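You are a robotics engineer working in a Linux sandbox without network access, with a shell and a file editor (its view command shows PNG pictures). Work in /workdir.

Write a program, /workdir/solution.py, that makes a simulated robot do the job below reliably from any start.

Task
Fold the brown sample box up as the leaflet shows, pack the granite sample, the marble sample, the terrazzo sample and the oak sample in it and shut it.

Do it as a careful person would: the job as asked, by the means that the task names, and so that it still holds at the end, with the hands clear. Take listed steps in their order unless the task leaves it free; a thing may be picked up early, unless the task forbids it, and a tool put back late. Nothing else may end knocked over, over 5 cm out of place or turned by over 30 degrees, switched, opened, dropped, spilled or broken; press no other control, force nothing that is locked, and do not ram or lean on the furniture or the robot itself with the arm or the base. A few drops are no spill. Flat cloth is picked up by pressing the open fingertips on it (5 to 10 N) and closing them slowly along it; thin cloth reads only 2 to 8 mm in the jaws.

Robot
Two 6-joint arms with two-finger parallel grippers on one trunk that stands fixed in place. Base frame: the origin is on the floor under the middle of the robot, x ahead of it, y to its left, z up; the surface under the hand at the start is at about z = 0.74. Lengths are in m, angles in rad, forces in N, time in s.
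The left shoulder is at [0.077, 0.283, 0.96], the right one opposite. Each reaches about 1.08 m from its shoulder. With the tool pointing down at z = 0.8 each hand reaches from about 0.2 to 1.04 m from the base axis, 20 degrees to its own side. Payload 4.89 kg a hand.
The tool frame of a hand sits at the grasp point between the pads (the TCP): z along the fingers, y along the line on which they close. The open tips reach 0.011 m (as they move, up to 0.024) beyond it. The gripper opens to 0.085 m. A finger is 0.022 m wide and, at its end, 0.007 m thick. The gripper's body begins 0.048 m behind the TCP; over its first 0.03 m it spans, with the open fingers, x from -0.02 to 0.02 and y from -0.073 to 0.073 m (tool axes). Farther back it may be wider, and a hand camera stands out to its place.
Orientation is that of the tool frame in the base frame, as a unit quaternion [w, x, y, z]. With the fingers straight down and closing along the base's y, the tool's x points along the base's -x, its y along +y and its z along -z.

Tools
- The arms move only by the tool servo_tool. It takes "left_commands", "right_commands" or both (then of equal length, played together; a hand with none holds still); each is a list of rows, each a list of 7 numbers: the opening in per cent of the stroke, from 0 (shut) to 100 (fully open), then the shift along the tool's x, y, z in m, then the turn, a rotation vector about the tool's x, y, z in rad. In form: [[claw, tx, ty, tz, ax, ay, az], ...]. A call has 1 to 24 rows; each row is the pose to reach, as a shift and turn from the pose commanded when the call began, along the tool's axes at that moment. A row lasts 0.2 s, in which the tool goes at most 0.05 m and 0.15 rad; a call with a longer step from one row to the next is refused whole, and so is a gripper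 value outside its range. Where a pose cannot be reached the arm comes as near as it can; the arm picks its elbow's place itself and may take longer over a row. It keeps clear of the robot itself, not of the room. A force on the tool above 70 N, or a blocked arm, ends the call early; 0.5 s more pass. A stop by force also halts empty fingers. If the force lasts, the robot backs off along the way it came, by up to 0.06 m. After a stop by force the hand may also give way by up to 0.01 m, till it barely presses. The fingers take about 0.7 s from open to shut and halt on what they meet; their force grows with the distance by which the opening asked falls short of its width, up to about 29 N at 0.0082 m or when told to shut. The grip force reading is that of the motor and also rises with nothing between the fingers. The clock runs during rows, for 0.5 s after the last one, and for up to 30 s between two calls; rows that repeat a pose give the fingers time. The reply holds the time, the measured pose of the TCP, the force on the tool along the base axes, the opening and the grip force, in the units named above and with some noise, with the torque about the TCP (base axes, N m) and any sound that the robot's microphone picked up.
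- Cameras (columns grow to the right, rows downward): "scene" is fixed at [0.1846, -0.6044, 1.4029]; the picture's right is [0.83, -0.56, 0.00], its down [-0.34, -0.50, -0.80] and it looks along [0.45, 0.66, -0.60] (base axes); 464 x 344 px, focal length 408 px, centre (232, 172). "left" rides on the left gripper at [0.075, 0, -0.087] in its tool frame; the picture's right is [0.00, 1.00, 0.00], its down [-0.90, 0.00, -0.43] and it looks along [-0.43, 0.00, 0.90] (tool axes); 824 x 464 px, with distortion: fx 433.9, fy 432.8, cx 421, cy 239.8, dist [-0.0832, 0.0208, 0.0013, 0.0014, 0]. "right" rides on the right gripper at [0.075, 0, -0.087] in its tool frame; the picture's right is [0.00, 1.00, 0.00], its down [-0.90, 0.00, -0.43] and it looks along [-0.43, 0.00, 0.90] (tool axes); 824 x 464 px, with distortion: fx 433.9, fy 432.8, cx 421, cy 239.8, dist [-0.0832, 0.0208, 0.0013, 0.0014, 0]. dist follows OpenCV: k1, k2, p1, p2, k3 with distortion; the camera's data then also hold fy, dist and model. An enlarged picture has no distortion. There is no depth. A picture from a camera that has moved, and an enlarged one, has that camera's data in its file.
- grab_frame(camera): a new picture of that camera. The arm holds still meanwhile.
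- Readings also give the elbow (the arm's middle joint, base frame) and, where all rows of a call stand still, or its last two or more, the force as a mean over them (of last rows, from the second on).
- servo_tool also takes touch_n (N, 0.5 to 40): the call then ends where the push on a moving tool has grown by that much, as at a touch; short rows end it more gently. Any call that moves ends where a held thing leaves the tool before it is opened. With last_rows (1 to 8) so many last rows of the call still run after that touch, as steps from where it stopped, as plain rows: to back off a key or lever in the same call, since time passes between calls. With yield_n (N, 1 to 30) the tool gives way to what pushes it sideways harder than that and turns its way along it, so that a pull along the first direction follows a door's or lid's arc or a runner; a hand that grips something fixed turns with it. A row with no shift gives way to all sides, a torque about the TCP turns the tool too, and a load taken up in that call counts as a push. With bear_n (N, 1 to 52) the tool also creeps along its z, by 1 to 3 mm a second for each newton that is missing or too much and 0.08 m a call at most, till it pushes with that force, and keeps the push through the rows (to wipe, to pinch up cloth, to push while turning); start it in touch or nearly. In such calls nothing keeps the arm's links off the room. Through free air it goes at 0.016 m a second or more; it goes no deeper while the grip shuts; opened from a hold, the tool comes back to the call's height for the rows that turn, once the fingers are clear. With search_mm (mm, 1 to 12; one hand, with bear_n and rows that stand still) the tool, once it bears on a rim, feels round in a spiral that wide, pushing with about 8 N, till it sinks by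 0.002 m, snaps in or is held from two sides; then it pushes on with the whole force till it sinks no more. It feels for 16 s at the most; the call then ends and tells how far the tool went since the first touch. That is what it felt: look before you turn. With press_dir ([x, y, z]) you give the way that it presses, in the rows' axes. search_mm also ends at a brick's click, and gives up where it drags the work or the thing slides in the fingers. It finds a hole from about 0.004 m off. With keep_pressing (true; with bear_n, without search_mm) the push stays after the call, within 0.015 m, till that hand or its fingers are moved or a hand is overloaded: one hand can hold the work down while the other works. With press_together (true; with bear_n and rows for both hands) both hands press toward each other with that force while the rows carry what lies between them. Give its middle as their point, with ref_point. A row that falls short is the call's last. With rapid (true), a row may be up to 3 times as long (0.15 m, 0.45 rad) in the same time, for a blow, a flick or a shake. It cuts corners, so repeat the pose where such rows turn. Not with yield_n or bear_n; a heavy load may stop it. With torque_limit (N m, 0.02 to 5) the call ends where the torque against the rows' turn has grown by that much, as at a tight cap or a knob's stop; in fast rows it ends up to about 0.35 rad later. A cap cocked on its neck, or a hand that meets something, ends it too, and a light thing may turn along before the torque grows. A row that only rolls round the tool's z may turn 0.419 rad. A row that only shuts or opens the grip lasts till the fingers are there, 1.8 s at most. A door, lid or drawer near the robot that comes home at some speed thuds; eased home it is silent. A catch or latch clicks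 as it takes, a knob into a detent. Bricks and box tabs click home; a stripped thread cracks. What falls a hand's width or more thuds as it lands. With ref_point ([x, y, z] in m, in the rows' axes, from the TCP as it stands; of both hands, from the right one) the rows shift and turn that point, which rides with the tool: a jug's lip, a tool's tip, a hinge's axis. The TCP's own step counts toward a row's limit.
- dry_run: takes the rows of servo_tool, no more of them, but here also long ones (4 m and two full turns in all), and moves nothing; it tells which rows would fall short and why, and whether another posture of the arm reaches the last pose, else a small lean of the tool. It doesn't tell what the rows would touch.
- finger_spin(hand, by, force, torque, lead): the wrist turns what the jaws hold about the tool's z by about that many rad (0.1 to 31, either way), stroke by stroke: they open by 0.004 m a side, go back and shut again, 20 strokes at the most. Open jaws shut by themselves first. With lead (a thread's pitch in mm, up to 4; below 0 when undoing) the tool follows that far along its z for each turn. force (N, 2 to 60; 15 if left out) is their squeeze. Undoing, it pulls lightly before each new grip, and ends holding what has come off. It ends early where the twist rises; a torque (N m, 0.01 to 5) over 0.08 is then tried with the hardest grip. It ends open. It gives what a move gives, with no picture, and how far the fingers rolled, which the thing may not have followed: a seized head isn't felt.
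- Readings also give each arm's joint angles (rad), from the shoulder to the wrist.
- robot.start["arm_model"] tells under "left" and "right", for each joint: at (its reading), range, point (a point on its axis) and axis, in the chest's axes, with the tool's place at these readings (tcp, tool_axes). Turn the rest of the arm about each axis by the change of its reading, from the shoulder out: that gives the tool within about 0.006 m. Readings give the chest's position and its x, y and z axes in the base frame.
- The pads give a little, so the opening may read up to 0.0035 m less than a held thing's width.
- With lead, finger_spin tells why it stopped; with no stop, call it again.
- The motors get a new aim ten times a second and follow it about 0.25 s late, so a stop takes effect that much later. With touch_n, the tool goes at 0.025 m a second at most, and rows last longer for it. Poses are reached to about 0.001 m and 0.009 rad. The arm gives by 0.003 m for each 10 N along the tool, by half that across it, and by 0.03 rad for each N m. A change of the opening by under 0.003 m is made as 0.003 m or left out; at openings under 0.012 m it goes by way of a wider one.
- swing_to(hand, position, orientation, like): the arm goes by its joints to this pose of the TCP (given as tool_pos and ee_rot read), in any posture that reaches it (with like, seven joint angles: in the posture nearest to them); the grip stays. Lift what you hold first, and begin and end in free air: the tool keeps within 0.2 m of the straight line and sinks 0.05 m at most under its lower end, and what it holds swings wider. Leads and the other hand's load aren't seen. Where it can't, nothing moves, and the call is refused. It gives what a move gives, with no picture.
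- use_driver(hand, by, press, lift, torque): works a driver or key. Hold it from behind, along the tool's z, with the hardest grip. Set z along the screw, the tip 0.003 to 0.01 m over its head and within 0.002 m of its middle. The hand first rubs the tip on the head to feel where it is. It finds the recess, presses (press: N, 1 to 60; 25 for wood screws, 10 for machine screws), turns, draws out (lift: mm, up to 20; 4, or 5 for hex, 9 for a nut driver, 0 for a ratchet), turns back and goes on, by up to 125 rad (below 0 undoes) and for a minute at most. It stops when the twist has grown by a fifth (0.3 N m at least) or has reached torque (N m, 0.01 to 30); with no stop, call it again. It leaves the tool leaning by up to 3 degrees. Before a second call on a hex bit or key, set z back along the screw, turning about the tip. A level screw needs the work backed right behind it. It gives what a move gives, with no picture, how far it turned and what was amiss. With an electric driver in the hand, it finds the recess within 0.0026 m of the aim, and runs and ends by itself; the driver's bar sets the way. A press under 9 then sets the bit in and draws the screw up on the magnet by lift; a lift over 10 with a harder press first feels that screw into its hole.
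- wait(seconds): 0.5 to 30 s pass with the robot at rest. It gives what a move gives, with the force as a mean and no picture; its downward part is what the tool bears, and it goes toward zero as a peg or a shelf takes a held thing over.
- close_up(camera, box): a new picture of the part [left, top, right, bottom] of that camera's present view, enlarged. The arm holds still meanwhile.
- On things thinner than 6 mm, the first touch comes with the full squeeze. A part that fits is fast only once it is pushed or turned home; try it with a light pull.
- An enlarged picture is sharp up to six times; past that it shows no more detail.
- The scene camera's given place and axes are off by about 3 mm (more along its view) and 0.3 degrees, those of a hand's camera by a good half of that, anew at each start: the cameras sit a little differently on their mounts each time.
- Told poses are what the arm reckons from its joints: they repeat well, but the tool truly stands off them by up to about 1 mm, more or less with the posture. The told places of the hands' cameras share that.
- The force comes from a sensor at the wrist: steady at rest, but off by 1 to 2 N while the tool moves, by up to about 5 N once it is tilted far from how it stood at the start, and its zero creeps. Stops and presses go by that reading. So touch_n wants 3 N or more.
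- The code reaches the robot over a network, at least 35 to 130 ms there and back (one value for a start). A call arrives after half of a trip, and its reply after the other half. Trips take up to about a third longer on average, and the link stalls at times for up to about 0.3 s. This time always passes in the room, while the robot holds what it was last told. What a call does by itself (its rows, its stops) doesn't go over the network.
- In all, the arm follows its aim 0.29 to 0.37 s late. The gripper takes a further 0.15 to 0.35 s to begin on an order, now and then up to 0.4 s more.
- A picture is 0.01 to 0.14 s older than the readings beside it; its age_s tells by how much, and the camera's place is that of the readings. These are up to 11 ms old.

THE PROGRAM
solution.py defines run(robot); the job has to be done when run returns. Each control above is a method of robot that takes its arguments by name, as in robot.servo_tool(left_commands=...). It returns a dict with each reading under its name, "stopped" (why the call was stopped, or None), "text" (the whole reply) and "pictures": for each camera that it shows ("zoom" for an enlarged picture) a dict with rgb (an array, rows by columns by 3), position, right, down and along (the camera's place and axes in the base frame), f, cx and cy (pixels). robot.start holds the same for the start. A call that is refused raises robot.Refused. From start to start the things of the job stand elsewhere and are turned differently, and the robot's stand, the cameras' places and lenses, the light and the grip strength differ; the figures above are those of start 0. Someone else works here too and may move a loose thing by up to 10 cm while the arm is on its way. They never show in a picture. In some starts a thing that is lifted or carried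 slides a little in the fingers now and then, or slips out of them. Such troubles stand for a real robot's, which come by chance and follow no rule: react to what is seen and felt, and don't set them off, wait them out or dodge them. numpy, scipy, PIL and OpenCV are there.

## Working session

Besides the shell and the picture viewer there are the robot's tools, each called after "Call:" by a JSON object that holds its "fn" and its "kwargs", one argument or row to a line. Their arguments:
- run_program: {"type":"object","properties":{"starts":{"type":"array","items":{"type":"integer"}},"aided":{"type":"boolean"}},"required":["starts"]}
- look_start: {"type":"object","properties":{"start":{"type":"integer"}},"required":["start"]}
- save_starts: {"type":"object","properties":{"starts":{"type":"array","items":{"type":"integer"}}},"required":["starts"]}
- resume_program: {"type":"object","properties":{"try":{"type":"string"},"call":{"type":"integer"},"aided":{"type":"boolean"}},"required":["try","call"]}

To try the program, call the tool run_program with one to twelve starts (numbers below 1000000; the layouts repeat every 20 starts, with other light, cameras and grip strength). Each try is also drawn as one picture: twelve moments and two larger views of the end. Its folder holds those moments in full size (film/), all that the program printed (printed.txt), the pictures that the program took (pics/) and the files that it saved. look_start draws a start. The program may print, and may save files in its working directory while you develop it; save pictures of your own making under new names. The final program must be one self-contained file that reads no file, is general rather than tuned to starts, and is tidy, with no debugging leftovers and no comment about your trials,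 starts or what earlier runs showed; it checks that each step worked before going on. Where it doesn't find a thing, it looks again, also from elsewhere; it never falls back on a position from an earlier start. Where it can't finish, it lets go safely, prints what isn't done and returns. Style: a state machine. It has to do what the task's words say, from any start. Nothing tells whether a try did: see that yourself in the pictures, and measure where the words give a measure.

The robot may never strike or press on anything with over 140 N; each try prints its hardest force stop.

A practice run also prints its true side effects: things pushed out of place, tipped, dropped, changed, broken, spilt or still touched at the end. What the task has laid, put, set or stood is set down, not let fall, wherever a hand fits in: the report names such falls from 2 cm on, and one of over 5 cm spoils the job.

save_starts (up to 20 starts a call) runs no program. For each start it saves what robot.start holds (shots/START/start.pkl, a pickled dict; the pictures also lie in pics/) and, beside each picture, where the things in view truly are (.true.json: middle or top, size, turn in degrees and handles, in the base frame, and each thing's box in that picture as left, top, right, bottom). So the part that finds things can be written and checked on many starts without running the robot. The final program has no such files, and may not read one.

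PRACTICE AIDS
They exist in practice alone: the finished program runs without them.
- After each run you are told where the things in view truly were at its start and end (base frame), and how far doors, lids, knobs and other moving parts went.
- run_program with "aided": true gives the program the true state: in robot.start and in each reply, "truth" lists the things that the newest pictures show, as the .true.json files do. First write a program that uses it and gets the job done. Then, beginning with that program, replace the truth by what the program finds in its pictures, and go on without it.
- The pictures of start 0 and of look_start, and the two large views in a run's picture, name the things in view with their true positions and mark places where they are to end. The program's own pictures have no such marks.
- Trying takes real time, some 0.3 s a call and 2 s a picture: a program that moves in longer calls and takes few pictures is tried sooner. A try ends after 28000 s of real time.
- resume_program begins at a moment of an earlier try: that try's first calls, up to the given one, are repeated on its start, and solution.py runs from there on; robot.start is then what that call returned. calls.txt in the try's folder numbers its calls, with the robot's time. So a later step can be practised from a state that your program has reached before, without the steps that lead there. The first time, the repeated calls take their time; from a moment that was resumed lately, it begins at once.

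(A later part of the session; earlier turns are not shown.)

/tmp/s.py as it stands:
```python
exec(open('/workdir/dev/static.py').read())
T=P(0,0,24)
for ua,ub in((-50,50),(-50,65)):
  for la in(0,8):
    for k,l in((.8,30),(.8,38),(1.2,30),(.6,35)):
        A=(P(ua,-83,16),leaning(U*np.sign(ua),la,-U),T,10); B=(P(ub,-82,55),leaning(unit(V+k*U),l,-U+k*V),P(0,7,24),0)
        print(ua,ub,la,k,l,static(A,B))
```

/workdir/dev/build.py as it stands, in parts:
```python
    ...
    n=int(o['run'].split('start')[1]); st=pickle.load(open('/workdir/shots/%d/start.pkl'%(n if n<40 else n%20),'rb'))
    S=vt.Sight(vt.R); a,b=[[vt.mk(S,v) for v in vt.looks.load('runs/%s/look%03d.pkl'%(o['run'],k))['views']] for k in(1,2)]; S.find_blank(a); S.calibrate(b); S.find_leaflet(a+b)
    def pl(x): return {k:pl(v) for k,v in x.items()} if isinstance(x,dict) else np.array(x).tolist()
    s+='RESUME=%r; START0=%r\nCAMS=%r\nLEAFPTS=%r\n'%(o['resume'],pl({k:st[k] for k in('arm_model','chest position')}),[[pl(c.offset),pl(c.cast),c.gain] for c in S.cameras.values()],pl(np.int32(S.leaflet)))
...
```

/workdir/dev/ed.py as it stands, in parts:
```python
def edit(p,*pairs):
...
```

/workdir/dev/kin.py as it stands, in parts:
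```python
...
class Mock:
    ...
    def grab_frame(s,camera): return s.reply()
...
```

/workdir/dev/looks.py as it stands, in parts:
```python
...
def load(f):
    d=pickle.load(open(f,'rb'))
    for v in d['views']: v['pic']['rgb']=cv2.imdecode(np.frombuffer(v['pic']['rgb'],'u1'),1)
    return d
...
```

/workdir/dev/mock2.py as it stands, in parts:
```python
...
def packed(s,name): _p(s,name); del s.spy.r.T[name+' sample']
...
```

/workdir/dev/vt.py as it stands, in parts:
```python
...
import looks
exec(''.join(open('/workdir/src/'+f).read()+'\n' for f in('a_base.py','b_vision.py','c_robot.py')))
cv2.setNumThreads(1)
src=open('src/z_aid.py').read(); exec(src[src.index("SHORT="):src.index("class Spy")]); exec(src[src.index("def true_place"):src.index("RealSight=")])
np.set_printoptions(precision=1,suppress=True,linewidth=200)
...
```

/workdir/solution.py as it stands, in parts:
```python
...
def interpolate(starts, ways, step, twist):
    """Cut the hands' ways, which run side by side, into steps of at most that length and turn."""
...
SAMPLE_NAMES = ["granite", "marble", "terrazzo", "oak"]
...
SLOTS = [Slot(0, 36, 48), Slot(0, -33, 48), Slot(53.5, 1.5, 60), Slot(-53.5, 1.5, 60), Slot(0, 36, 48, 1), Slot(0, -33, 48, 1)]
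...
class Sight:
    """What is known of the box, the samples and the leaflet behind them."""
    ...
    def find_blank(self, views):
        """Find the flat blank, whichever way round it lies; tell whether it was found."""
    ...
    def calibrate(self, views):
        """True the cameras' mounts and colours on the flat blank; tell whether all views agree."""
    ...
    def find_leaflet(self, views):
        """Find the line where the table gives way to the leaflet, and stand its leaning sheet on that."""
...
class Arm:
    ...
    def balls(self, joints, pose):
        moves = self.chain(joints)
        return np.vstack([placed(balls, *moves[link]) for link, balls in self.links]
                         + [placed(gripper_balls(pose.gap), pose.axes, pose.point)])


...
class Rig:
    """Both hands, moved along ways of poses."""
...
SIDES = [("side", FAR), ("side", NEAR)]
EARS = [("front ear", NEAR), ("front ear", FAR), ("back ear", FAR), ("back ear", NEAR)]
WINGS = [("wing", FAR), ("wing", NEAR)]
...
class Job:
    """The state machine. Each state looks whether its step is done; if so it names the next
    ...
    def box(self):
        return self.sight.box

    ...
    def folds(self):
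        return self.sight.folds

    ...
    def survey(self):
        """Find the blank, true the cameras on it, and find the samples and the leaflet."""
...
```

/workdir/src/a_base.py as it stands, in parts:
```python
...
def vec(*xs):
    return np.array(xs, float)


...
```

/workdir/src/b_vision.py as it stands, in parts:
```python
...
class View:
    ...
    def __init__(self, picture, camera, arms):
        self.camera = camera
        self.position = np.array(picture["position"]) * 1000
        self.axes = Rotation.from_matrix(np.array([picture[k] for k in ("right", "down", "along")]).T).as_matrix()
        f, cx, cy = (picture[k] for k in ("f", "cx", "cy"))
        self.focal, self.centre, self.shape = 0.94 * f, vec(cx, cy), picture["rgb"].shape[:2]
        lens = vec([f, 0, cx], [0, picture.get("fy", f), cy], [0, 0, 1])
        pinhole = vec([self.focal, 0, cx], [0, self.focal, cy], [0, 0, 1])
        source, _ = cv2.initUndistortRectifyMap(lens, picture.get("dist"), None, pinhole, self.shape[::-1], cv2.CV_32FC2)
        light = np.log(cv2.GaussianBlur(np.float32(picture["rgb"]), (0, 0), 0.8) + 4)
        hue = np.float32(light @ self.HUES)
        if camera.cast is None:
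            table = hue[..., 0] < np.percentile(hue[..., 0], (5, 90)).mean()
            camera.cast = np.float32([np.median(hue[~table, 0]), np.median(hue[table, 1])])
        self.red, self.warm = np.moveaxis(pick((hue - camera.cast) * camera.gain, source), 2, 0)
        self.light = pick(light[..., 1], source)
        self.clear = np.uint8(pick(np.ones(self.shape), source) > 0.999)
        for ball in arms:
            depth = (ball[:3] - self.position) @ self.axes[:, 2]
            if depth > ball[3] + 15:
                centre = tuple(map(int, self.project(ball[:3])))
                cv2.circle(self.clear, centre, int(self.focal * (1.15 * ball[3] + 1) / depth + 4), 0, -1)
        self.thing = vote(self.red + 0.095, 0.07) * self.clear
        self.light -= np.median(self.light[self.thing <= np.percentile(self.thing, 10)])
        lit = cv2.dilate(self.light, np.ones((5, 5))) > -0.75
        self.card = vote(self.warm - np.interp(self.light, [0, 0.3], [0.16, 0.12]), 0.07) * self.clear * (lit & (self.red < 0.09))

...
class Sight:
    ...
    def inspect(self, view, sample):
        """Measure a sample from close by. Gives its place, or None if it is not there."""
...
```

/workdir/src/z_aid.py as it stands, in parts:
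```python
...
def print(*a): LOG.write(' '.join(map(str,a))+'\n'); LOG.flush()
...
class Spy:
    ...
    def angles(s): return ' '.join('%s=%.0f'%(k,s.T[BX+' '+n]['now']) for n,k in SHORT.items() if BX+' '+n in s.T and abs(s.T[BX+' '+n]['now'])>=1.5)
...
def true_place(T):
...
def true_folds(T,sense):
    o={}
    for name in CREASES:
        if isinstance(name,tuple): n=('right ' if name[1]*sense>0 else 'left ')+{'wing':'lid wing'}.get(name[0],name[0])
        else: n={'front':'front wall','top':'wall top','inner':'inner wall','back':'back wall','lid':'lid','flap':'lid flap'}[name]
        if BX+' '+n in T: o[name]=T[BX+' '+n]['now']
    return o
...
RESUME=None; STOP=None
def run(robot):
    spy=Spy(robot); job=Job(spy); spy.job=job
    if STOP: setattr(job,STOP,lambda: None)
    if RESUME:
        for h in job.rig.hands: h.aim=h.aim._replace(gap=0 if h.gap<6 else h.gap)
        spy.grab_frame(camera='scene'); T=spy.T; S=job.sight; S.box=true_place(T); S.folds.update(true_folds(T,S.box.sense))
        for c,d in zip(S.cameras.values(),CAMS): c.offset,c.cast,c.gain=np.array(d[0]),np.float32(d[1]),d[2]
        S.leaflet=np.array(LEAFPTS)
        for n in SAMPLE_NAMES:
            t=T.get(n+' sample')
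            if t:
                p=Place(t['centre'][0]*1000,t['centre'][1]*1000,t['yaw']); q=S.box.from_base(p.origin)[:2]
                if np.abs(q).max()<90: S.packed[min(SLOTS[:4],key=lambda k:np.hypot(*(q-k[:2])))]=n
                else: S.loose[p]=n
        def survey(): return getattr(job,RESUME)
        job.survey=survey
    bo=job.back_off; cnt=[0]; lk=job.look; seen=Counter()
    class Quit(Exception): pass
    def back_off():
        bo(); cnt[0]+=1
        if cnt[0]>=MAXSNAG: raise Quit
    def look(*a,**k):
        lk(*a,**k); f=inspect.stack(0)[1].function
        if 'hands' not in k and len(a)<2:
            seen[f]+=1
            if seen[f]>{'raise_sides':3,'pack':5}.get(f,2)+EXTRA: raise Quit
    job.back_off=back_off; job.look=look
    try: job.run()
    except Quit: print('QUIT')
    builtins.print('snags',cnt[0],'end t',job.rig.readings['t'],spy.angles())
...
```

```bash
cd /workdir && export OMP_NUM_THREADS=1 OPENBLAS_NUM_THREADS=1 && python3 - <<'E'
import sys; sys.path.insert(0,'dev'); from ed import edit
edit('b_vision.py',('''        source, _ = cv2.initUndistortRectifyMap(lens, picture.get("dist"), None, pinhole, self.shape[::-1], cv2.CV_32FC2)
''','''        distortion = vec(*picture.get("dist", [0] * 5))
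        source, _ = cv2.initUndistortRectifyMap(lens, distortion, None, pinhole, self.shape[::-1], cv2.CV_32FC2)
'''))
E
cd dev && python3 fv.py '039_start*' | sed 's/array(//g; s/, dtype=int32)//g'
```

```text
039_start141 found ([ 866, -294], [743, 150]) true (852 -260)-(748 140)
039_start143 found ([ 849, -269], [845, 185]) true (852 -240)-(840 220)
039_start147 found ([ 906, -344], [902,  98]) true (900 -320)-(892 120)
039_start153 found ([ 750, -359], [721, 107]) true (736 -340)-(712 80)
039_start155 found ([ 946, -129], [838, 319]) true (936 -120)-(856 320)
039_start157 found ([ 954, -387], [861,  52]) true (948 -372)-(868 60)
039_start158 found ([ 877, -131], [905, 329]) true (884 -140)-(884 300)
039_start159 found ([ 749, -200], [814, 238]) true (764 -188)-(816 220)
039_start162 found ([ 987, -344], [931, 113]) true (968 -308)-(920 120)
039_start164 found ([ 781, -288], [723, 175]) true (780 -252)-(720 200)
039_start166 found ([ 829, -153], [888, 298]) true (828 -140)-(892 280)
039_start170 found ([670, -39], [771, 417]) true (672 -40)-(744 420)
```

```bash
cd /workdir && export OMP_NUM_THREADS=1 OPENBLAS_NUM_THREADS=1 && python3 - <<'E'
s=open('dev/build.py').read()
a=s.index("    S=vt.Sight(vt.R)"); b=s.index("    def pl(x)")
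s=s[:a]+'''    import os
    if os.path.exists('runs/%s/look001.pkl'%o['run']):
        S=vt.Sight(vt.R); a,b=[[vt.mk(S,v) for v in vt.looks.load('runs/%s/look%03d.pkl'%(o['run'],k))['views']] for k in(1,2)]; S.find_blank(a); S.calibrate(b); S.find_leaflet(a+b)
    else:
        import fv; S,vs=fv.survey(o['run']); S.find_leaflet(vs)
'''+s[b:]
open('dev/build.py','w').write(s)
E
cat > dev/e10.py <<'E'
_pc=Job.plan_carry
def pc(s,sample,slot):
    o=_pc(s,sample,slot); print('  plan',s.sight.loose[sample],slot[:2],o and (o.hand.name,o.take,o.put,o.height,[d[0] for d in o.detour[:1]])); return o
Job.plan_carry=pc
_mv=Rig.move
def mv(s,ways,*a,**k):
    if k.get('carrying') and not k.get('touch') and not hasattr(s,'shot'):
        s.shot=1; steps=interpolate({h:h.aim for h in ways},ways,45,15); sight=s.robot.job.sight; tree=cKDTree(sight.leaflet)
        for i,st in enumerate(steps):
            _mv(s,{h:[p] for h,p in st.items()},carrying=True); h,=st; b=h.arm.balls(h.joints,h.pose); d=tree.query(b[:,:3])[0]-b[:,3]
            r=s.robot.grab_frame(camera='scene'); L=s.robot.T.get('leaflet'); print('  step',i,'clear %.0f'%d.min(),d.argmin(),len(d),b[d.argmin()],L and (L['centre'],L['yaw']))
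        raise SystemExit
    return _mv(s,ways,*a,**k)
Rig.move=mv
E
python3 dev/build.py dev resume=pack run=039_start155 extra=dev/e10.py && tail -c 300 solution.py | head -5
```

```text
alls(h.joints,h.pose); d=tree.query(b[:,:3])[0]-b[:,3]
            r=s.robot.grab_frame(camera='scene'); L=s.robot.T.get('leaflet'); print('  step',i,'clear %.0f'%d.min(),d.argmin(),len(d),b[d.argmin()],L and (L['centre'],L['yaw']))
        raise SystemExit
    return _mv(s,ways,*a,**k)
Rig.move=mv
```

Call:
{"fn": "resume_program", "kwargs": {
  "try": "039_start155",
  "call": 316,
  "aided": true
}}

```text
start 155: the program ran to its end; ended at 737 s after 65 calls; force stops 0; side effects: none; picture: runs/040_start155/film.png
truly, at the start (base frame, m): brown sample box middle [0.665, 0.019, 0.741], turned 5.0 degrees; granite sample middle [0.643, 0.416, 0.75], turned 177.0 degrees; brown sample box inside top [0.665, 0.021, 0.743], turned 5.0 degrees; marble sample middle [0.775, 0.371, 0.75], turned 29.0 degrees; terrazzo sample middle [0.836, -0.179, 0.75], turned -43.0 degrees; oak sample middle [0.754, -0.315, 0.75], turned -129.0 degrees; brown sample box lid middle [0.645, 0.235, 0.741], turned to 0.0 degrees (shut 90.0, open 0.0); brown sample box left lid wing middle [0.539, 0.229, 0.741], turned to 0.0 degrees (shut 90.0, open 0.0); brown sample box lid flap middle [0.636, 0.337, 0.741], turned to 0.0 degrees (shut 90.0, open 0.0); brown sample box back wall middle [0.655, 0.13, 0.741], turned to -0.0 degrees (shut 90.0, open 0.0); brown sample box right lid wing middle [0.75, 0.248, 0.741], turned to 0.0 degrees (shut 90.0, open 0.0); brown sample box left back ear middle [0.539, 0.119, 0.741], turned to 0.0 degrees (shut 90.0, open 0.0);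 brown sample box inner wall middle [0.68, -0.147, 0.741], turned to -0.0 degrees (shut 90.0, open 0.0); brown sample box right back ear middle [0.77, 0.14, 0.741], turned to 0.0 degrees (shut 90.0, open 0.0); brown sample box wall top middle [0.678, -0.119, 0.741], turned to -0.0 degrees (shut 90.0, open 0.0); brown sample box left front ear middle [0.56, -0.103, 0.741], turned to -0.0 degrees (shut 90.0, open 0.0)
truly, at the end (base frame, m): brown sample box middle [0.669, 0.015, 0.741], turned 4.0 degrees; granite sample middle [0.643, 0.416, 0.75], turned 177.0 degrees; brown sample box inside top [0.669, 0.016, 0.743], turned 4.0 degrees; marble sample middle [0.775, 0.371, 0.75], turned 29.0 degrees; terrazzo sample middle [0.836, -0.179, 0.75], turned -43.0 degrees; oak sample middle [0.754, -0.315, 0.75], turned -129.0 degrees; brown sample box lid flap middle [0.656, 0.2, 0.936], turned to 61.4 degrees (shut 90.0, open 0.0); brown sample box left lid wing middle [0.563, 0.154, 0.857], turned to 62.3 degrees (shut 90.0, open 0.0); brown sample box lid middle [0.658, 0.175, 0.846], turned to 23.0 degrees (shut 90.0, open 0.0); brown sample box right lid wing middle [0.755, 0.168, 0.857], turned to 62.1 degrees (shut 90.0, open 0.0); brown sample box wall top middle [0.675, -0.069, 0.79], turned to 93.0 degrees (shut 90.0, open 0.0); brown sample box left back ear middle [0.6, 0.094, 0.766], turned to 88.4 degrees (shut 90.0, open 0.0); brown sample box front wall middle [0.676, -0.072, 0.766], turned to 89.4 degrees (shut 90.0, open 0.0); brown sample box inner wall middle [0.675, -0.065, 0.766], turned to 86.1 degrees (shut 90.0, open 0.0); brown sample box back wall middle [0.662, 0.12, 0.757], turned to 40.4 degrees (shut 90.0, open 0.0); brown sample box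 left side middle [0.578, 0.008, 0.766], turned to 89.7 degrees (shut 90.0, open 0.0)
truly, parts that move: brown sample box lid turns from 90 (shut) to 0 (open) degrees: 0 at the start, -0.8 to 46.9 on the way, 23 at the end; brown sample box left lid wing turns from 90 (shut) to 0 (open) degrees: 0 at the start, -0.7 to 107.7 on the way, 62.3 at the end; brown sample box lid flap turns from 90 (shut) to 0 (open) degrees: 0 at the start, 0 to 105.8 on the way, 61.4 at the end; brown sample box back wall turns from 90 (shut) to 0 (open) degrees: -0 at the start, -1.5 to 44.4 on the way, 40.4 at the end; brown sample box right lid wing turns from 90 (shut) to 0 (open) degrees: 0 at the start, 0 to 107.6 on the way, 62.1 at the end; brown sample box left back ear turns from 90 (shut) to 0 (open) degrees: 0 at the start, -0.3 to 150.3 on the way, 88.4 at the end; brown sample box inner wall turns from 90 (shut) to 0 (open) degrees: -0 at the start, -0 to 121.7 on the way, 86.1 at the end; brown sample box right back ear turns from 90 (shut) to 0 (open) degrees: 0 at the start, -0.2 to 151.6 on the way, 88.9 at the end
snags 4 end t 736.6 Ls=90 Lbe=88 F=89 T=93 I=86 B=40 Lid=23 Fl=61 Rw=62 Lw=62
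```

```bash
cd /workdir && cut -c1-200 runs/040_start155/log.txt | head -30
```

```text
3 t652 mv<travel Lfe=90 Lbe=88 F=89 T=93 I=86 B=40 Lid=23 Fl=61 Rw=62 Lw=62 |0 0
  see001 look LOST q[61 43] RELOC box(669 15 3.9) e[0. 0. 0.] ba=40(+0) li=23(+0)
7 t658 mv<travel Lfe=90 Lbe=88 F=89 T=93 I=86 B=40 Lid=23 Fl=61 Rw=62 Lw=62 |0 0
  see002 look LOST q[19 15] RELOC box(669 15 3.9) e[0. 0. 0.] ba=40(+0) li=23(+0)
11 t663 mv<travel Lfe=90 Lbe=88 F=89 T=93 I=86 B=40 Lid=23 Fl=61 Rw=62 Lw=62 |0 0
  see003 look LOST q[58 46] RELOC box(669 15 3.9) e[0. 0. 0.] ba=40(+0) li=23(+0)
pack: the box does not look as it should
14 t668 mv<ease_off Ls=90 Lbe=88 F=89 T=93 I=86 B=40 Lid=23 Fl=61 Rw=62 Lw=62 |0 0
15 t670 mv<set_gap Ls=90 Lbe=88 F=89 T=93 I=86 B=40 Lid=23 Fl=61 Rw=62 Lw=62 |0 0
16 t670 mv<ease_off Ls=90 Lbe=88 F=89 T=93 I=86 B=40 Lid=23 Fl=61 Rw=62 Lw=62 |0 0
17 t672 mv<set_gap Ls=90 Lbe=88 F=89 T=93 I=86 B=40 Lid=23 Fl=61 Rw=62 Lw=62 |0 0
19 t674 mv<travel Rbe=89 Lbe=88 F=89 T=93 I=86 B=40 Lid=23 Fl=61 Rw=62 Lw=62 |0 0
  see004 look LOST q[62 43] RELOC box(669 15 3.9) e[0. 0. 0.] ba=40(+0) li=23(+0)
23 t679 mv<travel Lfe=90 Lbe=88 F=89 T=93 I=86 B=40 Lid=23 Fl=61 Rw=62 Lw=62 |0 0
  see005 look LOST q[19 14] RELOC box(669 15 3.9) e[0. 0. 0.] ba=40(+0) li=23(+0)
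27 t684 mv<travel Lfe=90 Lbe=88 F=89 T=93 I=86 B=40 Lid=23 Fl=61 Rw=62 Lw=62 |0 0
  see006 look LOST q[59 46] RELOC box(669 15 3.9) e[0. 0. 0.] ba=40(+0) li=23(+0)
pack: the box does not look as it should
30 t689 mv<ease_off Ls=90 Lbe=88 F=89 T=93 I=86 B=40 Lid=23 Fl=61 Rw=62 Lw=62 |0 0
31 t691 mv<set_gap Ls=90 Lbe=88 F=89 T=93 I=86 B=40 Lid=23 Fl=61 Rw=62 Lw=62 |0 0
32 t692 mv<ease_off Ls=90 Lbe=88 F=89 T=93 I=86 B=40 Lid=23 Fl=61 Rw=62 Lw=62 |0 0
33 t693 mv<set_gap Ls=90 Lbe=88 F=89 T=93 I=86 B=40 Lid=23 Fl=61 Rw=62 Lw=62 |0 0
35 t695 mv<travel Rbe=89 Lbe=88 F=89 T=93 I=86 B=40 Lid=23 Fl=61 Rw=62 Lw=62 |0 0
  see007 look LOST q[61 43] RELOC box(669 15 3.9) e[0. 0. 0.] ba=40(+0) li=23(+0)
39 t700 mv<travel Lfe=90 Lbe=88 F=89 T=93 I=86 B=40 Lid=23 Fl=61 Rw=62 Lw=62 |0 0
  see008 look LOST q[17 15] RELOC box(669 15 3.9) e[0. 0. 0.] ba=40(+0) li=23(+0)
43 t706 mv<travel Lfe=90 Lbe=88 F=89 T=93 I=86 B=40 Lid=23 Fl=61 Rw=62 Lw=62 |0 0
  see009 look LOST q[59 45] RELOC box(669 15 3.9) e[0. 0. 0.] ba=40(+0) li=23(+0)
pack: the box does not look as it should
46 t711 mv<ease_off Ls=90 Lbe=88 F=89 T=93 I=86 B=40 Lid=23 Fl=61 Rw=62 Lw=62 |0 0
```

```bash
cd /workdir && export OMP_NUM_THREADS=1 OPENBLAS_NUM_THREADS=1 && python3 - <<'E'
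import sys; sys.path.insert(0,'dev'); from ed import edit
edit('z_aid.py',('''        spy.grab_frame(camera='scene'); T=spy.T; S=job.sight; S.box=true_place(T); S.folds.update(true_folds(T,S.box.sense))
''','''        for c in('left','right','scene'): spy.grab_frame(camera=c)
        T={**T0,**spy.last}; S=job.sight; S.box=true_place(spy.last)
        for st,f in(('fold_ears',dict.fromkeys(SIDES,78)),('raise_front',dict.fromkeys(EARS,88)),('roll_front',dict(front=44,top=4,inner=21)),('raise_lid',{**dict.fromkeys(SIDES,89),'front':90,'top':86,'inner':94}),('fold_wings',dict(back=42,lid=23)),('fold_flap',dict.fromkeys(WINGS,62)),('pack',dict(flap=61)),('tuck_wings',{}),('tuck_flap',{**dict.fromkeys(WINGS,88),'back':90,'lid':60})):
            if RESUME!='raise_sides': S.folds.update(f)
            if st==RESUME: break
        S.folds.update(true_folds(spy.last,S.box.sense))
'''),('''                if np.abs(q).max()<90: S.packed[min(SLOTS[:4],key=lambda k:np.hypot(*(q-k[:2])))]=n
''','''                if RESUME in('tuck_wings','tuck_flap','press_lid','reopen'): S.packed[SLOTS[SAMPLE_NAMES.index(n)]]=n
                elif np.abs(q).max()<90: S.packed[min(SLOTS[:4],key=lambda k:np.hypot(*(q-k[:2])))]=n
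'''))
s=open('dev/build.py').read()
s=s.replace("    def pl(x)","    import json,glob; T0={t['name']:t for f in glob.glob('/workdir/shots/%d/pics/*.true.json'%(n%20)) for t in json.load(open(f)) if t['name'].endswith('sample')}; s+='T0=%r\\n'%T0\n    def pl(x)")
open('dev/build.py','w').write(s)
E
python3 dev/build.py dev resume=pack run=039_start155 extra=dev/e10.py && grep -c "^T0=" solution.py
```

```text
Traceback (most recent call last):
  File "/workdir/dev/build.py", line 15, in <module>
    import json,glob; T0={t['name']:t for f in glob.glob('/workdir/shots/%d/pics/*.true.json'%(n%20)) for t in json.load(open(f)) if t['name'].endswith('sample')}; s+='T0=%r\n'%T0
                                                                                                                                     ~^^^^^^^^
TypeError: string indices must be integers, not 'str'
```

Call:
{"fn": "resume_program", "kwargs": {
  "try": "039_start155",
  "call": 316,
  "aided": true
}}

```text
start 155: the program ran to its end; ended at 738 s after 65 calls; force stops 0; side effects: none; picture: runs/041_start155/film.png
truly, at the start (base frame, m): brown sample box middle [0.665, 0.019, 0.741], turned 5.0 degrees; granite sample middle [0.643, 0.416, 0.75], turned 177.0 degrees; brown sample box inside top [0.665, 0.021, 0.743], turned 5.0 degrees; marble sample middle [0.775, 0.371, 0.75], turned 29.0 degrees; terrazzo sample middle [0.836, -0.179, 0.75], turned -43.0 degrees; oak sample middle [0.754, -0.315, 0.75], turned -129.0 degrees; brown sample box lid middle [0.645, 0.235, 0.741], turned to 0.0 degrees (shut 90.0, open 0.0); brown sample box left lid wing middle [0.539, 0.229, 0.741], turned to 0.0 degrees (shut 90.0, open 0.0); brown sample box lid flap middle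 [0.636, 0.337, 0.741], turned to 0.0 degrees (shut 90.0, open 0.0); brown sample box back wall middle [0.655, 0.13, 0.741], turned to -0.0 degrees (shut 90.0, open 0.0); brown sample box right lid wing middle [0.75, 0.248, 0.741], turned to 0.0 degrees (shut 90.0, open 0.0); brown sample box left back ear middle [0.539, 0.119, 0.741], turned to 0.0 degrees (shut 90.0, open 0.0); brown sample box inner wall middle [0.68, -0.147, 0.741], turned to -0.0 degrees (shut 90.0, open 0.0); brown sample box right back ear middle [0.77, 0.14, 0.741], turned to 0.0 degrees (shut 90.0, open 0.0); brown sample box wall top middle [0.678, -0.119, 0.741], turned to -0.0 degrees (shut 90.0, open 0.0); brown sample box left front ear middle [0.56, -0.103, 0.741], turned to -0.0 degrees (shut 90.0, open 0.0)
truly, at the end (base frame, m): brown sample box middle [0.669, 0.015, 0.741], turned 4.0 degrees; granite sample middle [0.643, 0.416, 0.75], turned 177.0 degrees; brown sample box inside top [0.669, 0.016, 0.743], turned 4.0 degrees; marble sample middle [0.775, 0.371, 0.75], turned 29.0 degrees; terrazzo sample middle [0.836, -0.179, 0.75], turned -43.0 degrees; oak sample middle [0.754, -0.315, 0.75], turned -129.0 degrees; brown sample box lid flap middle [0.656, 0.2, 0.936], turned to 61.4 degrees (shut 90.0, open 0.0); brown sample box left lid wing middle [0.563, 0.154, 0.857], turned to 62.3 degrees (shut 90.0, open 0.0); brown sample box lid middle [0.658, 0.175, 0.846], turned to 23.0 degrees (shut 90.0, open 0.0); brown sample box right lid wing middle [0.755, 0.168, 0.857], turned to 62.1 degrees (shut 90.0, open 0.0); brown sample box wall top middle [0.675, -0.069, 0.79], turned to 93.0 degrees (shut 90.0, open 0.0); brown sample box left back ear middle [0.6, 0.094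, 0.766], turned to 88.4 degrees (shut 90.0, open 0.0); brown sample box front wall middle [0.676, -0.072, 0.766], turned to 89.4 degrees (shut 90.0, open 0.0); brown sample box inner wall middle [0.675, -0.065, 0.766], turned to 86.1 degrees (shut 90.0, open 0.0); brown sample box back wall middle [0.662, 0.12, 0.757], turned to 40.4 degrees (shut 90.0, open 0.0); brown sample box left side middle [0.578, 0.008, 0.766], turned to 89.7 degrees (shut 90.0, open 0.0)
truly, parts that move: brown sample box lid turns from 90 (shut) to 0 (open) degrees: 0 at the start, 0 to 23 on the way, 23 at the end; brown sample box left lid wing turns from 90 (shut) to 0 (open) degrees: 0 at the start, 0 to 62.3 on the way, 62.3 at the end; brown sample box lid flap turns from 90 (shut) to 0 (open) degrees: 0 at the start, 0 to 61.4 on the way, 61.4 at the end; brown sample box back wall turns from 90 (shut) to 0 (open) degrees: -0 at the start, -0 to 40.4 on the way, 40.4 at the end; brown sample box right lid wing turns from 90 (shut) to 0 (open) degrees: 0 at the start, 0 to 62.1 on the way, 62.1 at the end; brown sample box left back ear turns from 90 (shut) to 0 (open) degrees: 0 at the start, 0 to 88.4 on the way, 88.4 at the end; brown sample box inner wall turns from 90 (shut) to 0 (open) degrees: -0 at the start, -0 to 86.1 on the way, 86.1 at the end; brown sample box right back ear turns from 90 (shut) to 0 (open) degrees: 0 at the start, 0 to 88.9 on the way, 88.9 at the end
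snags 4 end t 737.9 Ls=90 Lbe=88 F=89 T=93 I=86 B=40 Lid=23 Fl=61 Rw=62 Lw=62
```

```bash
cd /workdir && grep -v "^[0-9]" runs/041_start155/log.txt | cut -c1-200 | head -40
```

```text
  see001 look LOST q[62 42] RELOC box(669 15 3.9) e[0. 0. 0.] ba=40(+0) li=23(+0)
  see002 look LOST q[71 53] RELOC box(669 15 3.9) e[0. 0. 0.] ba=40(+0) li=23(+0)
  see003 look LOST q[58 47] RELOC box(669 15 3.9) e[0. 0. 0.] ba=40(+0) li=23(+0)
pack: the box does not look as it should
  see004 look LOST q[61 42] RELOC box(669 15 3.9) e[0. 0. 0.] ba=40(+0) li=23(+0)
  see005 look LOST q[72 52] RELOC box(669 15 3.9) e[0. 0. 0.] ba=40(+0) li=23(+0)
  see006 look LOST q[59 46] RELOC box(669 15 3.9) e[0. 0. 0.] ba=40(+0) li=23(+0)
pack: the box does not look as it should
  see007 look LOST q[61 43] RELOC box(669 15 3.9) e[0. 0. 0.] ba=40(+0) li=23(+0)
  see008 look LOST q[72 53] RELOC box(669 15 3.9) e[0. 0. 0.] ba=40(+0) li=23(+0)
  see009 look LOST q[58 46] RELOC box(669 15 3.9) e[0. 0. 0.] ba=40(+0) li=23(+0)
pack: the box does not look as it should
  see010 look LOST q[62 43] RELOC box(669 15 3.9) e[0. 0. 0.] ba=40(+0) li=23(+0)
  see011 look LOST q[72 52] RELOC box(669 15 3.9) e[0. 0. 0.] ba=40(+0) li=23(+0)
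  see012 look LOST q[58 46] RELOC box(669 15 3.9) e[0. 0. 0.] ba=40(+0) li=23(+0)
pack: the box does not look as it should
QUIT
```

```bash
cd /workdir && export OMP_NUM_THREADS=1 OPENBLAS_NUM_THREADS=1 && sed -i "s/for t in json.load(open(f)) if/for t in json.load(open(f))['things'] if/" dev/build.py && python3 dev/build.py dev resume=pack run=039_start155 extra=dev/e10.py && grep -c "^T0=" solution.py
```

```text
1
```

Call:
{"fn": "resume_program", "kwargs": {
  "try": "039_start155",
  "call": 316,
  "aided": true
}}

```text
start 155: the program ran to its end; ended at 691 s after 64 calls; force stops 0; side effects: sb granite is still touched; picture: runs/042_start155/film.png
truly, at the start (base frame, m): brown sample box middle [0.665, 0.019, 0.741], turned 5.0 degrees; granite sample middle [0.643, 0.416, 0.75], turned 177.0 degrees; brown sample box inside top [0.665, 0.021, 0.743], turned 5.0 degrees; marble sample middle [0.775, 0.371, 0.75], turned 29.0 degrees; terrazzo sample middle [0.836, -0.179, 0.75], turned -43.0 degrees; oak sample middle [0.754, -0.315, 0.75], turned -129.0 degrees; brown sample box lid middle [0.645, 0.235, 0.741], turned to 0.0 degrees (shut 90.0, open 0.0); brown sample box left lid wing middle [0.539, 0.229, 0.741], turned to 0.0 degrees (shut 90.0, open 0.0); brown sample box lid flap middle [0.636, 0.337, 0.741], turned to 0.0 degrees (shut 90.0, open 0.0); brown sample box back wall middle [0.655, 0.13, 0.741], turned to -0.0 degrees (shut 90.0, open 0.0); brown sample box right lid wing middle [0.75, 0.248, 0.741], turned to 0.0 degrees (shut 90.0, open 0.0); brown sample box left back ear middle [0.539, 0.119, 0.741], turned to 0.0 degrees (shut 90.0, open 0.0); brown sample box inner wall middle [0.68, -0.147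, 0.741], turned to -0.0 degrees (shut 90.0, open 0.0); brown sample box right back ear middle [0.77, 0.14, 0.741], turned to 0.0 degrees (shut 90.0, open 0.0); brown sample box wall top middle [0.678, -0.119, 0.741], turned to -0.0 degrees (shut 90.0, open 0.0); brown sample box left front ear middle [0.56, -0.103, 0.741], turned to -0.0 degrees (shut 90.0, open 0.0)
truly, at the end (base frame, m): brown sample box middle [0.669, 0.015, 0.741], turned 4.0 degrees; granite sample middle [0.67, 0.051, 0.812], turned -176.0 degrees; brown sample box inside top [0.669, 0.016, 0.743], turned 4.0 degrees; marble sample middle [0.775, 0.371, 0.75], turned 29.0 degrees; terrazzo sample middle [0.836, -0.179, 0.75], turned -43.0 degrees; oak sample middle [0.754, -0.315, 0.75], turned -129.0 degrees; brown sample box right back ear middle [0.728, 0.103, 0.766], turned to 88.9 degrees (shut 90.0, open 0.0); brown sample box back wall middle [0.662, 0.12, 0.757], turned to 40.4 degrees (shut 90.0, open 0.0); brown sample box left back ear middle [0.6, 0.094, 0.766], turned to 88.4 degrees (shut 90.0, open 0.0); brown sample box right side middle [0.761, 0.021, 0.766], turned to 89.5 degrees (shut 90.0, open 0.0); brown sample box left side middle [0.578, 0.008, 0.766], turned to 89.7 degrees (shut 90.0, open 0.0); brown sample box wall top middle [0.675, -0.069, 0.79], turned to 93.0 degrees (shut 90.0, open 0.0); brown sample box lid middle [0.658, 0.175, 0.846], turned to 23.0 degrees (shut 90.0, open 0.0); brown sample box inner wall middle [0.675, -0.065, 0.766], turned to 86.1 degrees (shut 90.0, open 0.0); brown sample box front wall middle [0.676, -0.072, 0.766], turned to 89.4 degrees (shut 90.0, open 0.0); brown sample box right lid wing middle [0.755, 0.168, 0.857], turned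 to 62.1 degrees (shut 90.0, open 0.0)
truly, parts that move: brown sample box lid turns from 90 (shut) to 0 (open) degrees: 0 at the start, 0 to 23 on the way, 23 at the end; brown sample box left lid wing turns from 90 (shut) to 0 (open) degrees: 0 at the start, 0 to 62.3 on the way, 62.3 at the end; brown sample box lid flap turns from 90 (shut) to 0 (open) degrees: 0 at the start, 0 to 61.4 on the way, 61.4 at the end; brown sample box back wall turns from 90 (shut) to 0 (open) degrees: -0 at the start, -0 to 40.4 on the way, 40.4 at the end; brown sample box right lid wing turns from 90 (shut) to 0 (open) degrees: 0 at the start, 0 to 62.1 on the way, 62.1 at the end; brown sample box left back ear turns from 90 (shut) to 0 (open) degrees: 0 at the start, 0 to 88.4 on the way, 88.4 at the end; brown sample box inner wall turns from 90 (shut) to 0 (open) degrees: -0 at the start, -0 to 86.1 on the way, 86.1 at the end; brown sample box right back ear turns from 90 (shut) to 0 (open) degrees: 0 at the start, 0 to 88.9 on the way, 88.9 at the end
```

```bash
cd /workdir && grep -v "^[0-9]" runs/042_start155/log.txt | cut -c1-200 | head -40
```

```text
  see001 look q[93 92] box(669 13 4.0) e[ 0.4 -1.7  0.1] ba=40(-0) li=23(+0)
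  plan granite (0, 36) ('left', 1, -1, 80, [np.float64(205.0)])
  inspect granite was (643 416 177) (643 415 -3) e(-0 -1 0)
  step 0 clear 188 76 90 [689.8 402.3 843.7  10. ] None
  step 1 clear 204 72 90 [670.  405.9 835.3   7.5] None
  step 2 clear 173 72 90 [711.4 408.9 835.6   7.5] None
  step 3 clear 144 76 90 [772.9 409.6 883.9  10. ] None
  step 4 clear 116 76 90 [813.8 413.7 883.2  10. ] ([0.981, 0.118, 0.873], -76.0)
  step 5 clear 92 76 90 [855.7 417.9 883.4  10. ] ([0.981, 0.118, 0.873], -76.0)
  step 6 clear 77 78 90 [904.2 421.4 909.8  10. ] ([0.981, 0.118, 0.873], -76.0)
  step 7 clear 40 76 90 [899.4 381.5 883.8  10. ] ([0.981, 0.118, 0.873], -76.0)
  step 8 clear 11 72 90 [882.6 344.1 836.    7.5] ([0.981, 0.118, 0.873], -76.0)
  step 9 clear 7 83 90 [884.9 317.5 835.7   7.5] ([0.988, 0.094, 0.873], -75.0)
  step 10 clear 12 83 90 [888.4 278.1 835.4   7.5] ([0.998, 0.058, 0.873], -73.0)
  step 11 clear 18 83 90 [891.  236.4 835.7   7.5] ([1.008, 0.022, 0.873], -71.0)
  step 12 clear 23 83 90 [894.  197.5 835.9   7.5] ([1.019, -0.012, 0.873], -68.0)
  step 13 clear 29 83 90 [896.7 156.3 836.1   7.5] ([1.03, -0.046, 0.873], -65.0)
  step 14 clear 34 83 90 [900.2 116.9 835.5   7.5] ([1.042, -0.079, 0.873], -62.0)
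  step 15 clear 39 83 90 [903.1  75.4 835.5   7.5] ([1.054, -0.108, 0.873], -60.0)
  step 16 clear 73 83 90 [862.   72.7 835.    7.5] None
  step 17 clear 107 83 90 [821.6  69.  835.1   7.5] None
  step 18 clear 141 83 90 [780.9  65.7 835.2   7.5] None
  step 19 clear 175 83 90 [739.8  62.  835.4   7.5] None
  step 20 clear 210 83 90 [699.1  58.3 835.3   7.5] None
  step 21 clear 205 83 90 [698.9  58.  823.4   7.5] None
```

```bash
cd /workdir && export OMP_NUM_THREADS=1 OPENBLAS_NUM_THREADS=1 && python3 - <<'E'
import glob,pickle,numpy as np
for d in sorted(glob.glob('runs/03[68]_start*')):
    L=[]
    for f in sorted(glob.glob(d+'/look*.pkl')):
        for v in pickle.load(open(f,'rb'))['views']:
            t=v['truth'].get('leaflet')
            if t: L.append((int(f[-7:-4]),*[round(x*1000) for x in t['centre'][:2]],t['yaw']))
    print(d[5:],len(L),L[:1],L[-1:],'MOVED' if L and np.ptp(np.array(L)[:,1:],axis=0).max()>1 else '')
print(t)
E
cat > dev/e11.py <<'E'
_mv=Rig.move
def mv(s,ways,step=45,twist=8,dwell=0,**k):
    if inspect.stack(0)[1].function=='tuck_wings' and step==8:
        steps=interpolate({h:h.aim for h in ways},ways,8,8)
        for i in range(0,len(steps),3):
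            _mv(s,{h:[st[h] for st in steps[i:i+3]] for h in ways},step=8.1,dwell=1); T={}
            for c in('left','right','scene'): s.robot.grab_frame(camera=c); T.update(s.robot.T)
            s.robot.T=T; print('     ',s.robot.angles())
        raise SystemExit
    return _mv(s,ways,step,twist,dwell,**k)
Rig.move=mv
E
python3 dev/build.py dev resume=tuck_wings run=039_start155 extra=dev/e11.py && echo built
```

```text
036_start101 2 [(1, 892, -39, -75.0)] [(1, 892, -39, -75.0)] 
036_start103 1 [(38, 939, -35, -89.0)] [(38, 939, -35, -89.0)] 
036_start105 1 [(38, 1034, 45, -94.0)] [(38, 1034, 45, -94.0)] 
036_start107 2 [(36, 995, -121, -89.0)] [(38, 995, -121, -89.0)] 
036_start109 2 [(1, 860, 64, -90.0)] [(1, 860, 64, -90.0)] 
036_start111 1 [(32, 998, -29, -90.0)] [(32, 998, -29, -90.0)] 
036_start113 4 [(1, 827, -121, -87.0)] [(40, 827, -121, -87.0)] 
036_start114 1 [(41, 976, -124, -94.0)] [(41, 976, -124, -94.0)] 
036_start116 4 [(1, 872, -45, -98.0)] [(34, 872, -45, -98.0)] 
036_start117 1 [(39, 998, -147, -78.0)] [(39, 998, -147, -78.0)] 
036_start118 1 [(32, 981, 89, -94.0)] [(32, 981, 89, -94.0)] 
036_start119 2 [(32, 874, 7, -99.0)] [(36, 874, 7, -99.0)] 
038_start120 3 [(34, 909, 43, -87.0)] [(38, 909, 43, -87.0)] 
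038_start122 1 [(36, 1050, -93, -83.0)] [(36, 1050, -93, -83.0)] 
038_start124 4 [(1, 843, -44, -83.0)] [(34, 843, -44, -83.0)] 
038_start125 1 [(38, 1034, 45, -94.0)] [(38, 1034, 45, -94.0)] 
038_start126 1 [(36, 950, 64, -98.0)] [(36, 950, 64, -98.0)] 
038_start128 0 [] [] 
038_start129 4 [(1, 860, 64, -90.0)] [(38, 860, 64, -90.0)] 
038_start130 4 [(1, 809, 163, -102.0)] [(11, 809, 163, -102.0)] 
038_start131 1 [(32, 998, -29, -90.0)] [(32, 998, -29, -90.0)] 
038_start132 2 [(34, 1027, 18, -91.0)] [(38, 1027, 18, -91.0)] 
038_start134 1 [(38, 976, -124, -94.0)] [(38, 976, -124, -94.0)] 
038_start136 4 [(1, 872, -45, -98.0)] [(34, 872, -45, -98.0)] 
None
built
```

```bash
cd /workdir; ls; ls runs | tail -8; cat dev/e11.py; wc -l src/*.py
```

```text
dev
lg
pics
runs
shots
solution.py
src
src_bak1
start0
039_start159
039_start162
039_start164
039_start166
039_start170
040_start155
041_start155
042_start155
_mv=Rig.move
def mv(s,ways,step=45,twist=8,dwell=0,**k):
    if inspect.stack(0)[1].function=='tuck_wings' and step==8:
        steps=interpolate({h:h.aim for h in ways},ways,8,8)
        for i in range(0,len(steps),3):
            _mv(s,{h:[st[h] for st in steps[i:i+3]] for h in ways},step=8.1,dwell=1); T={}
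            for c in('left','right','scene'): s.robot.grab_frame(camera=c); T.update(s.robot.T)
            s.robot.T=T; print('     ',s.robot.angles())
        raise SystemExit
    return _mv(s,ways,step,twist,dwell,**k)
Rig.move=mv
  245 src/a_base.py
  356 src/b_vision.py
  255 src/c_robot.py
  532 src/d_job.py
  213 src/e_job.py
  126 src/z_aid.py
 1727 total
```

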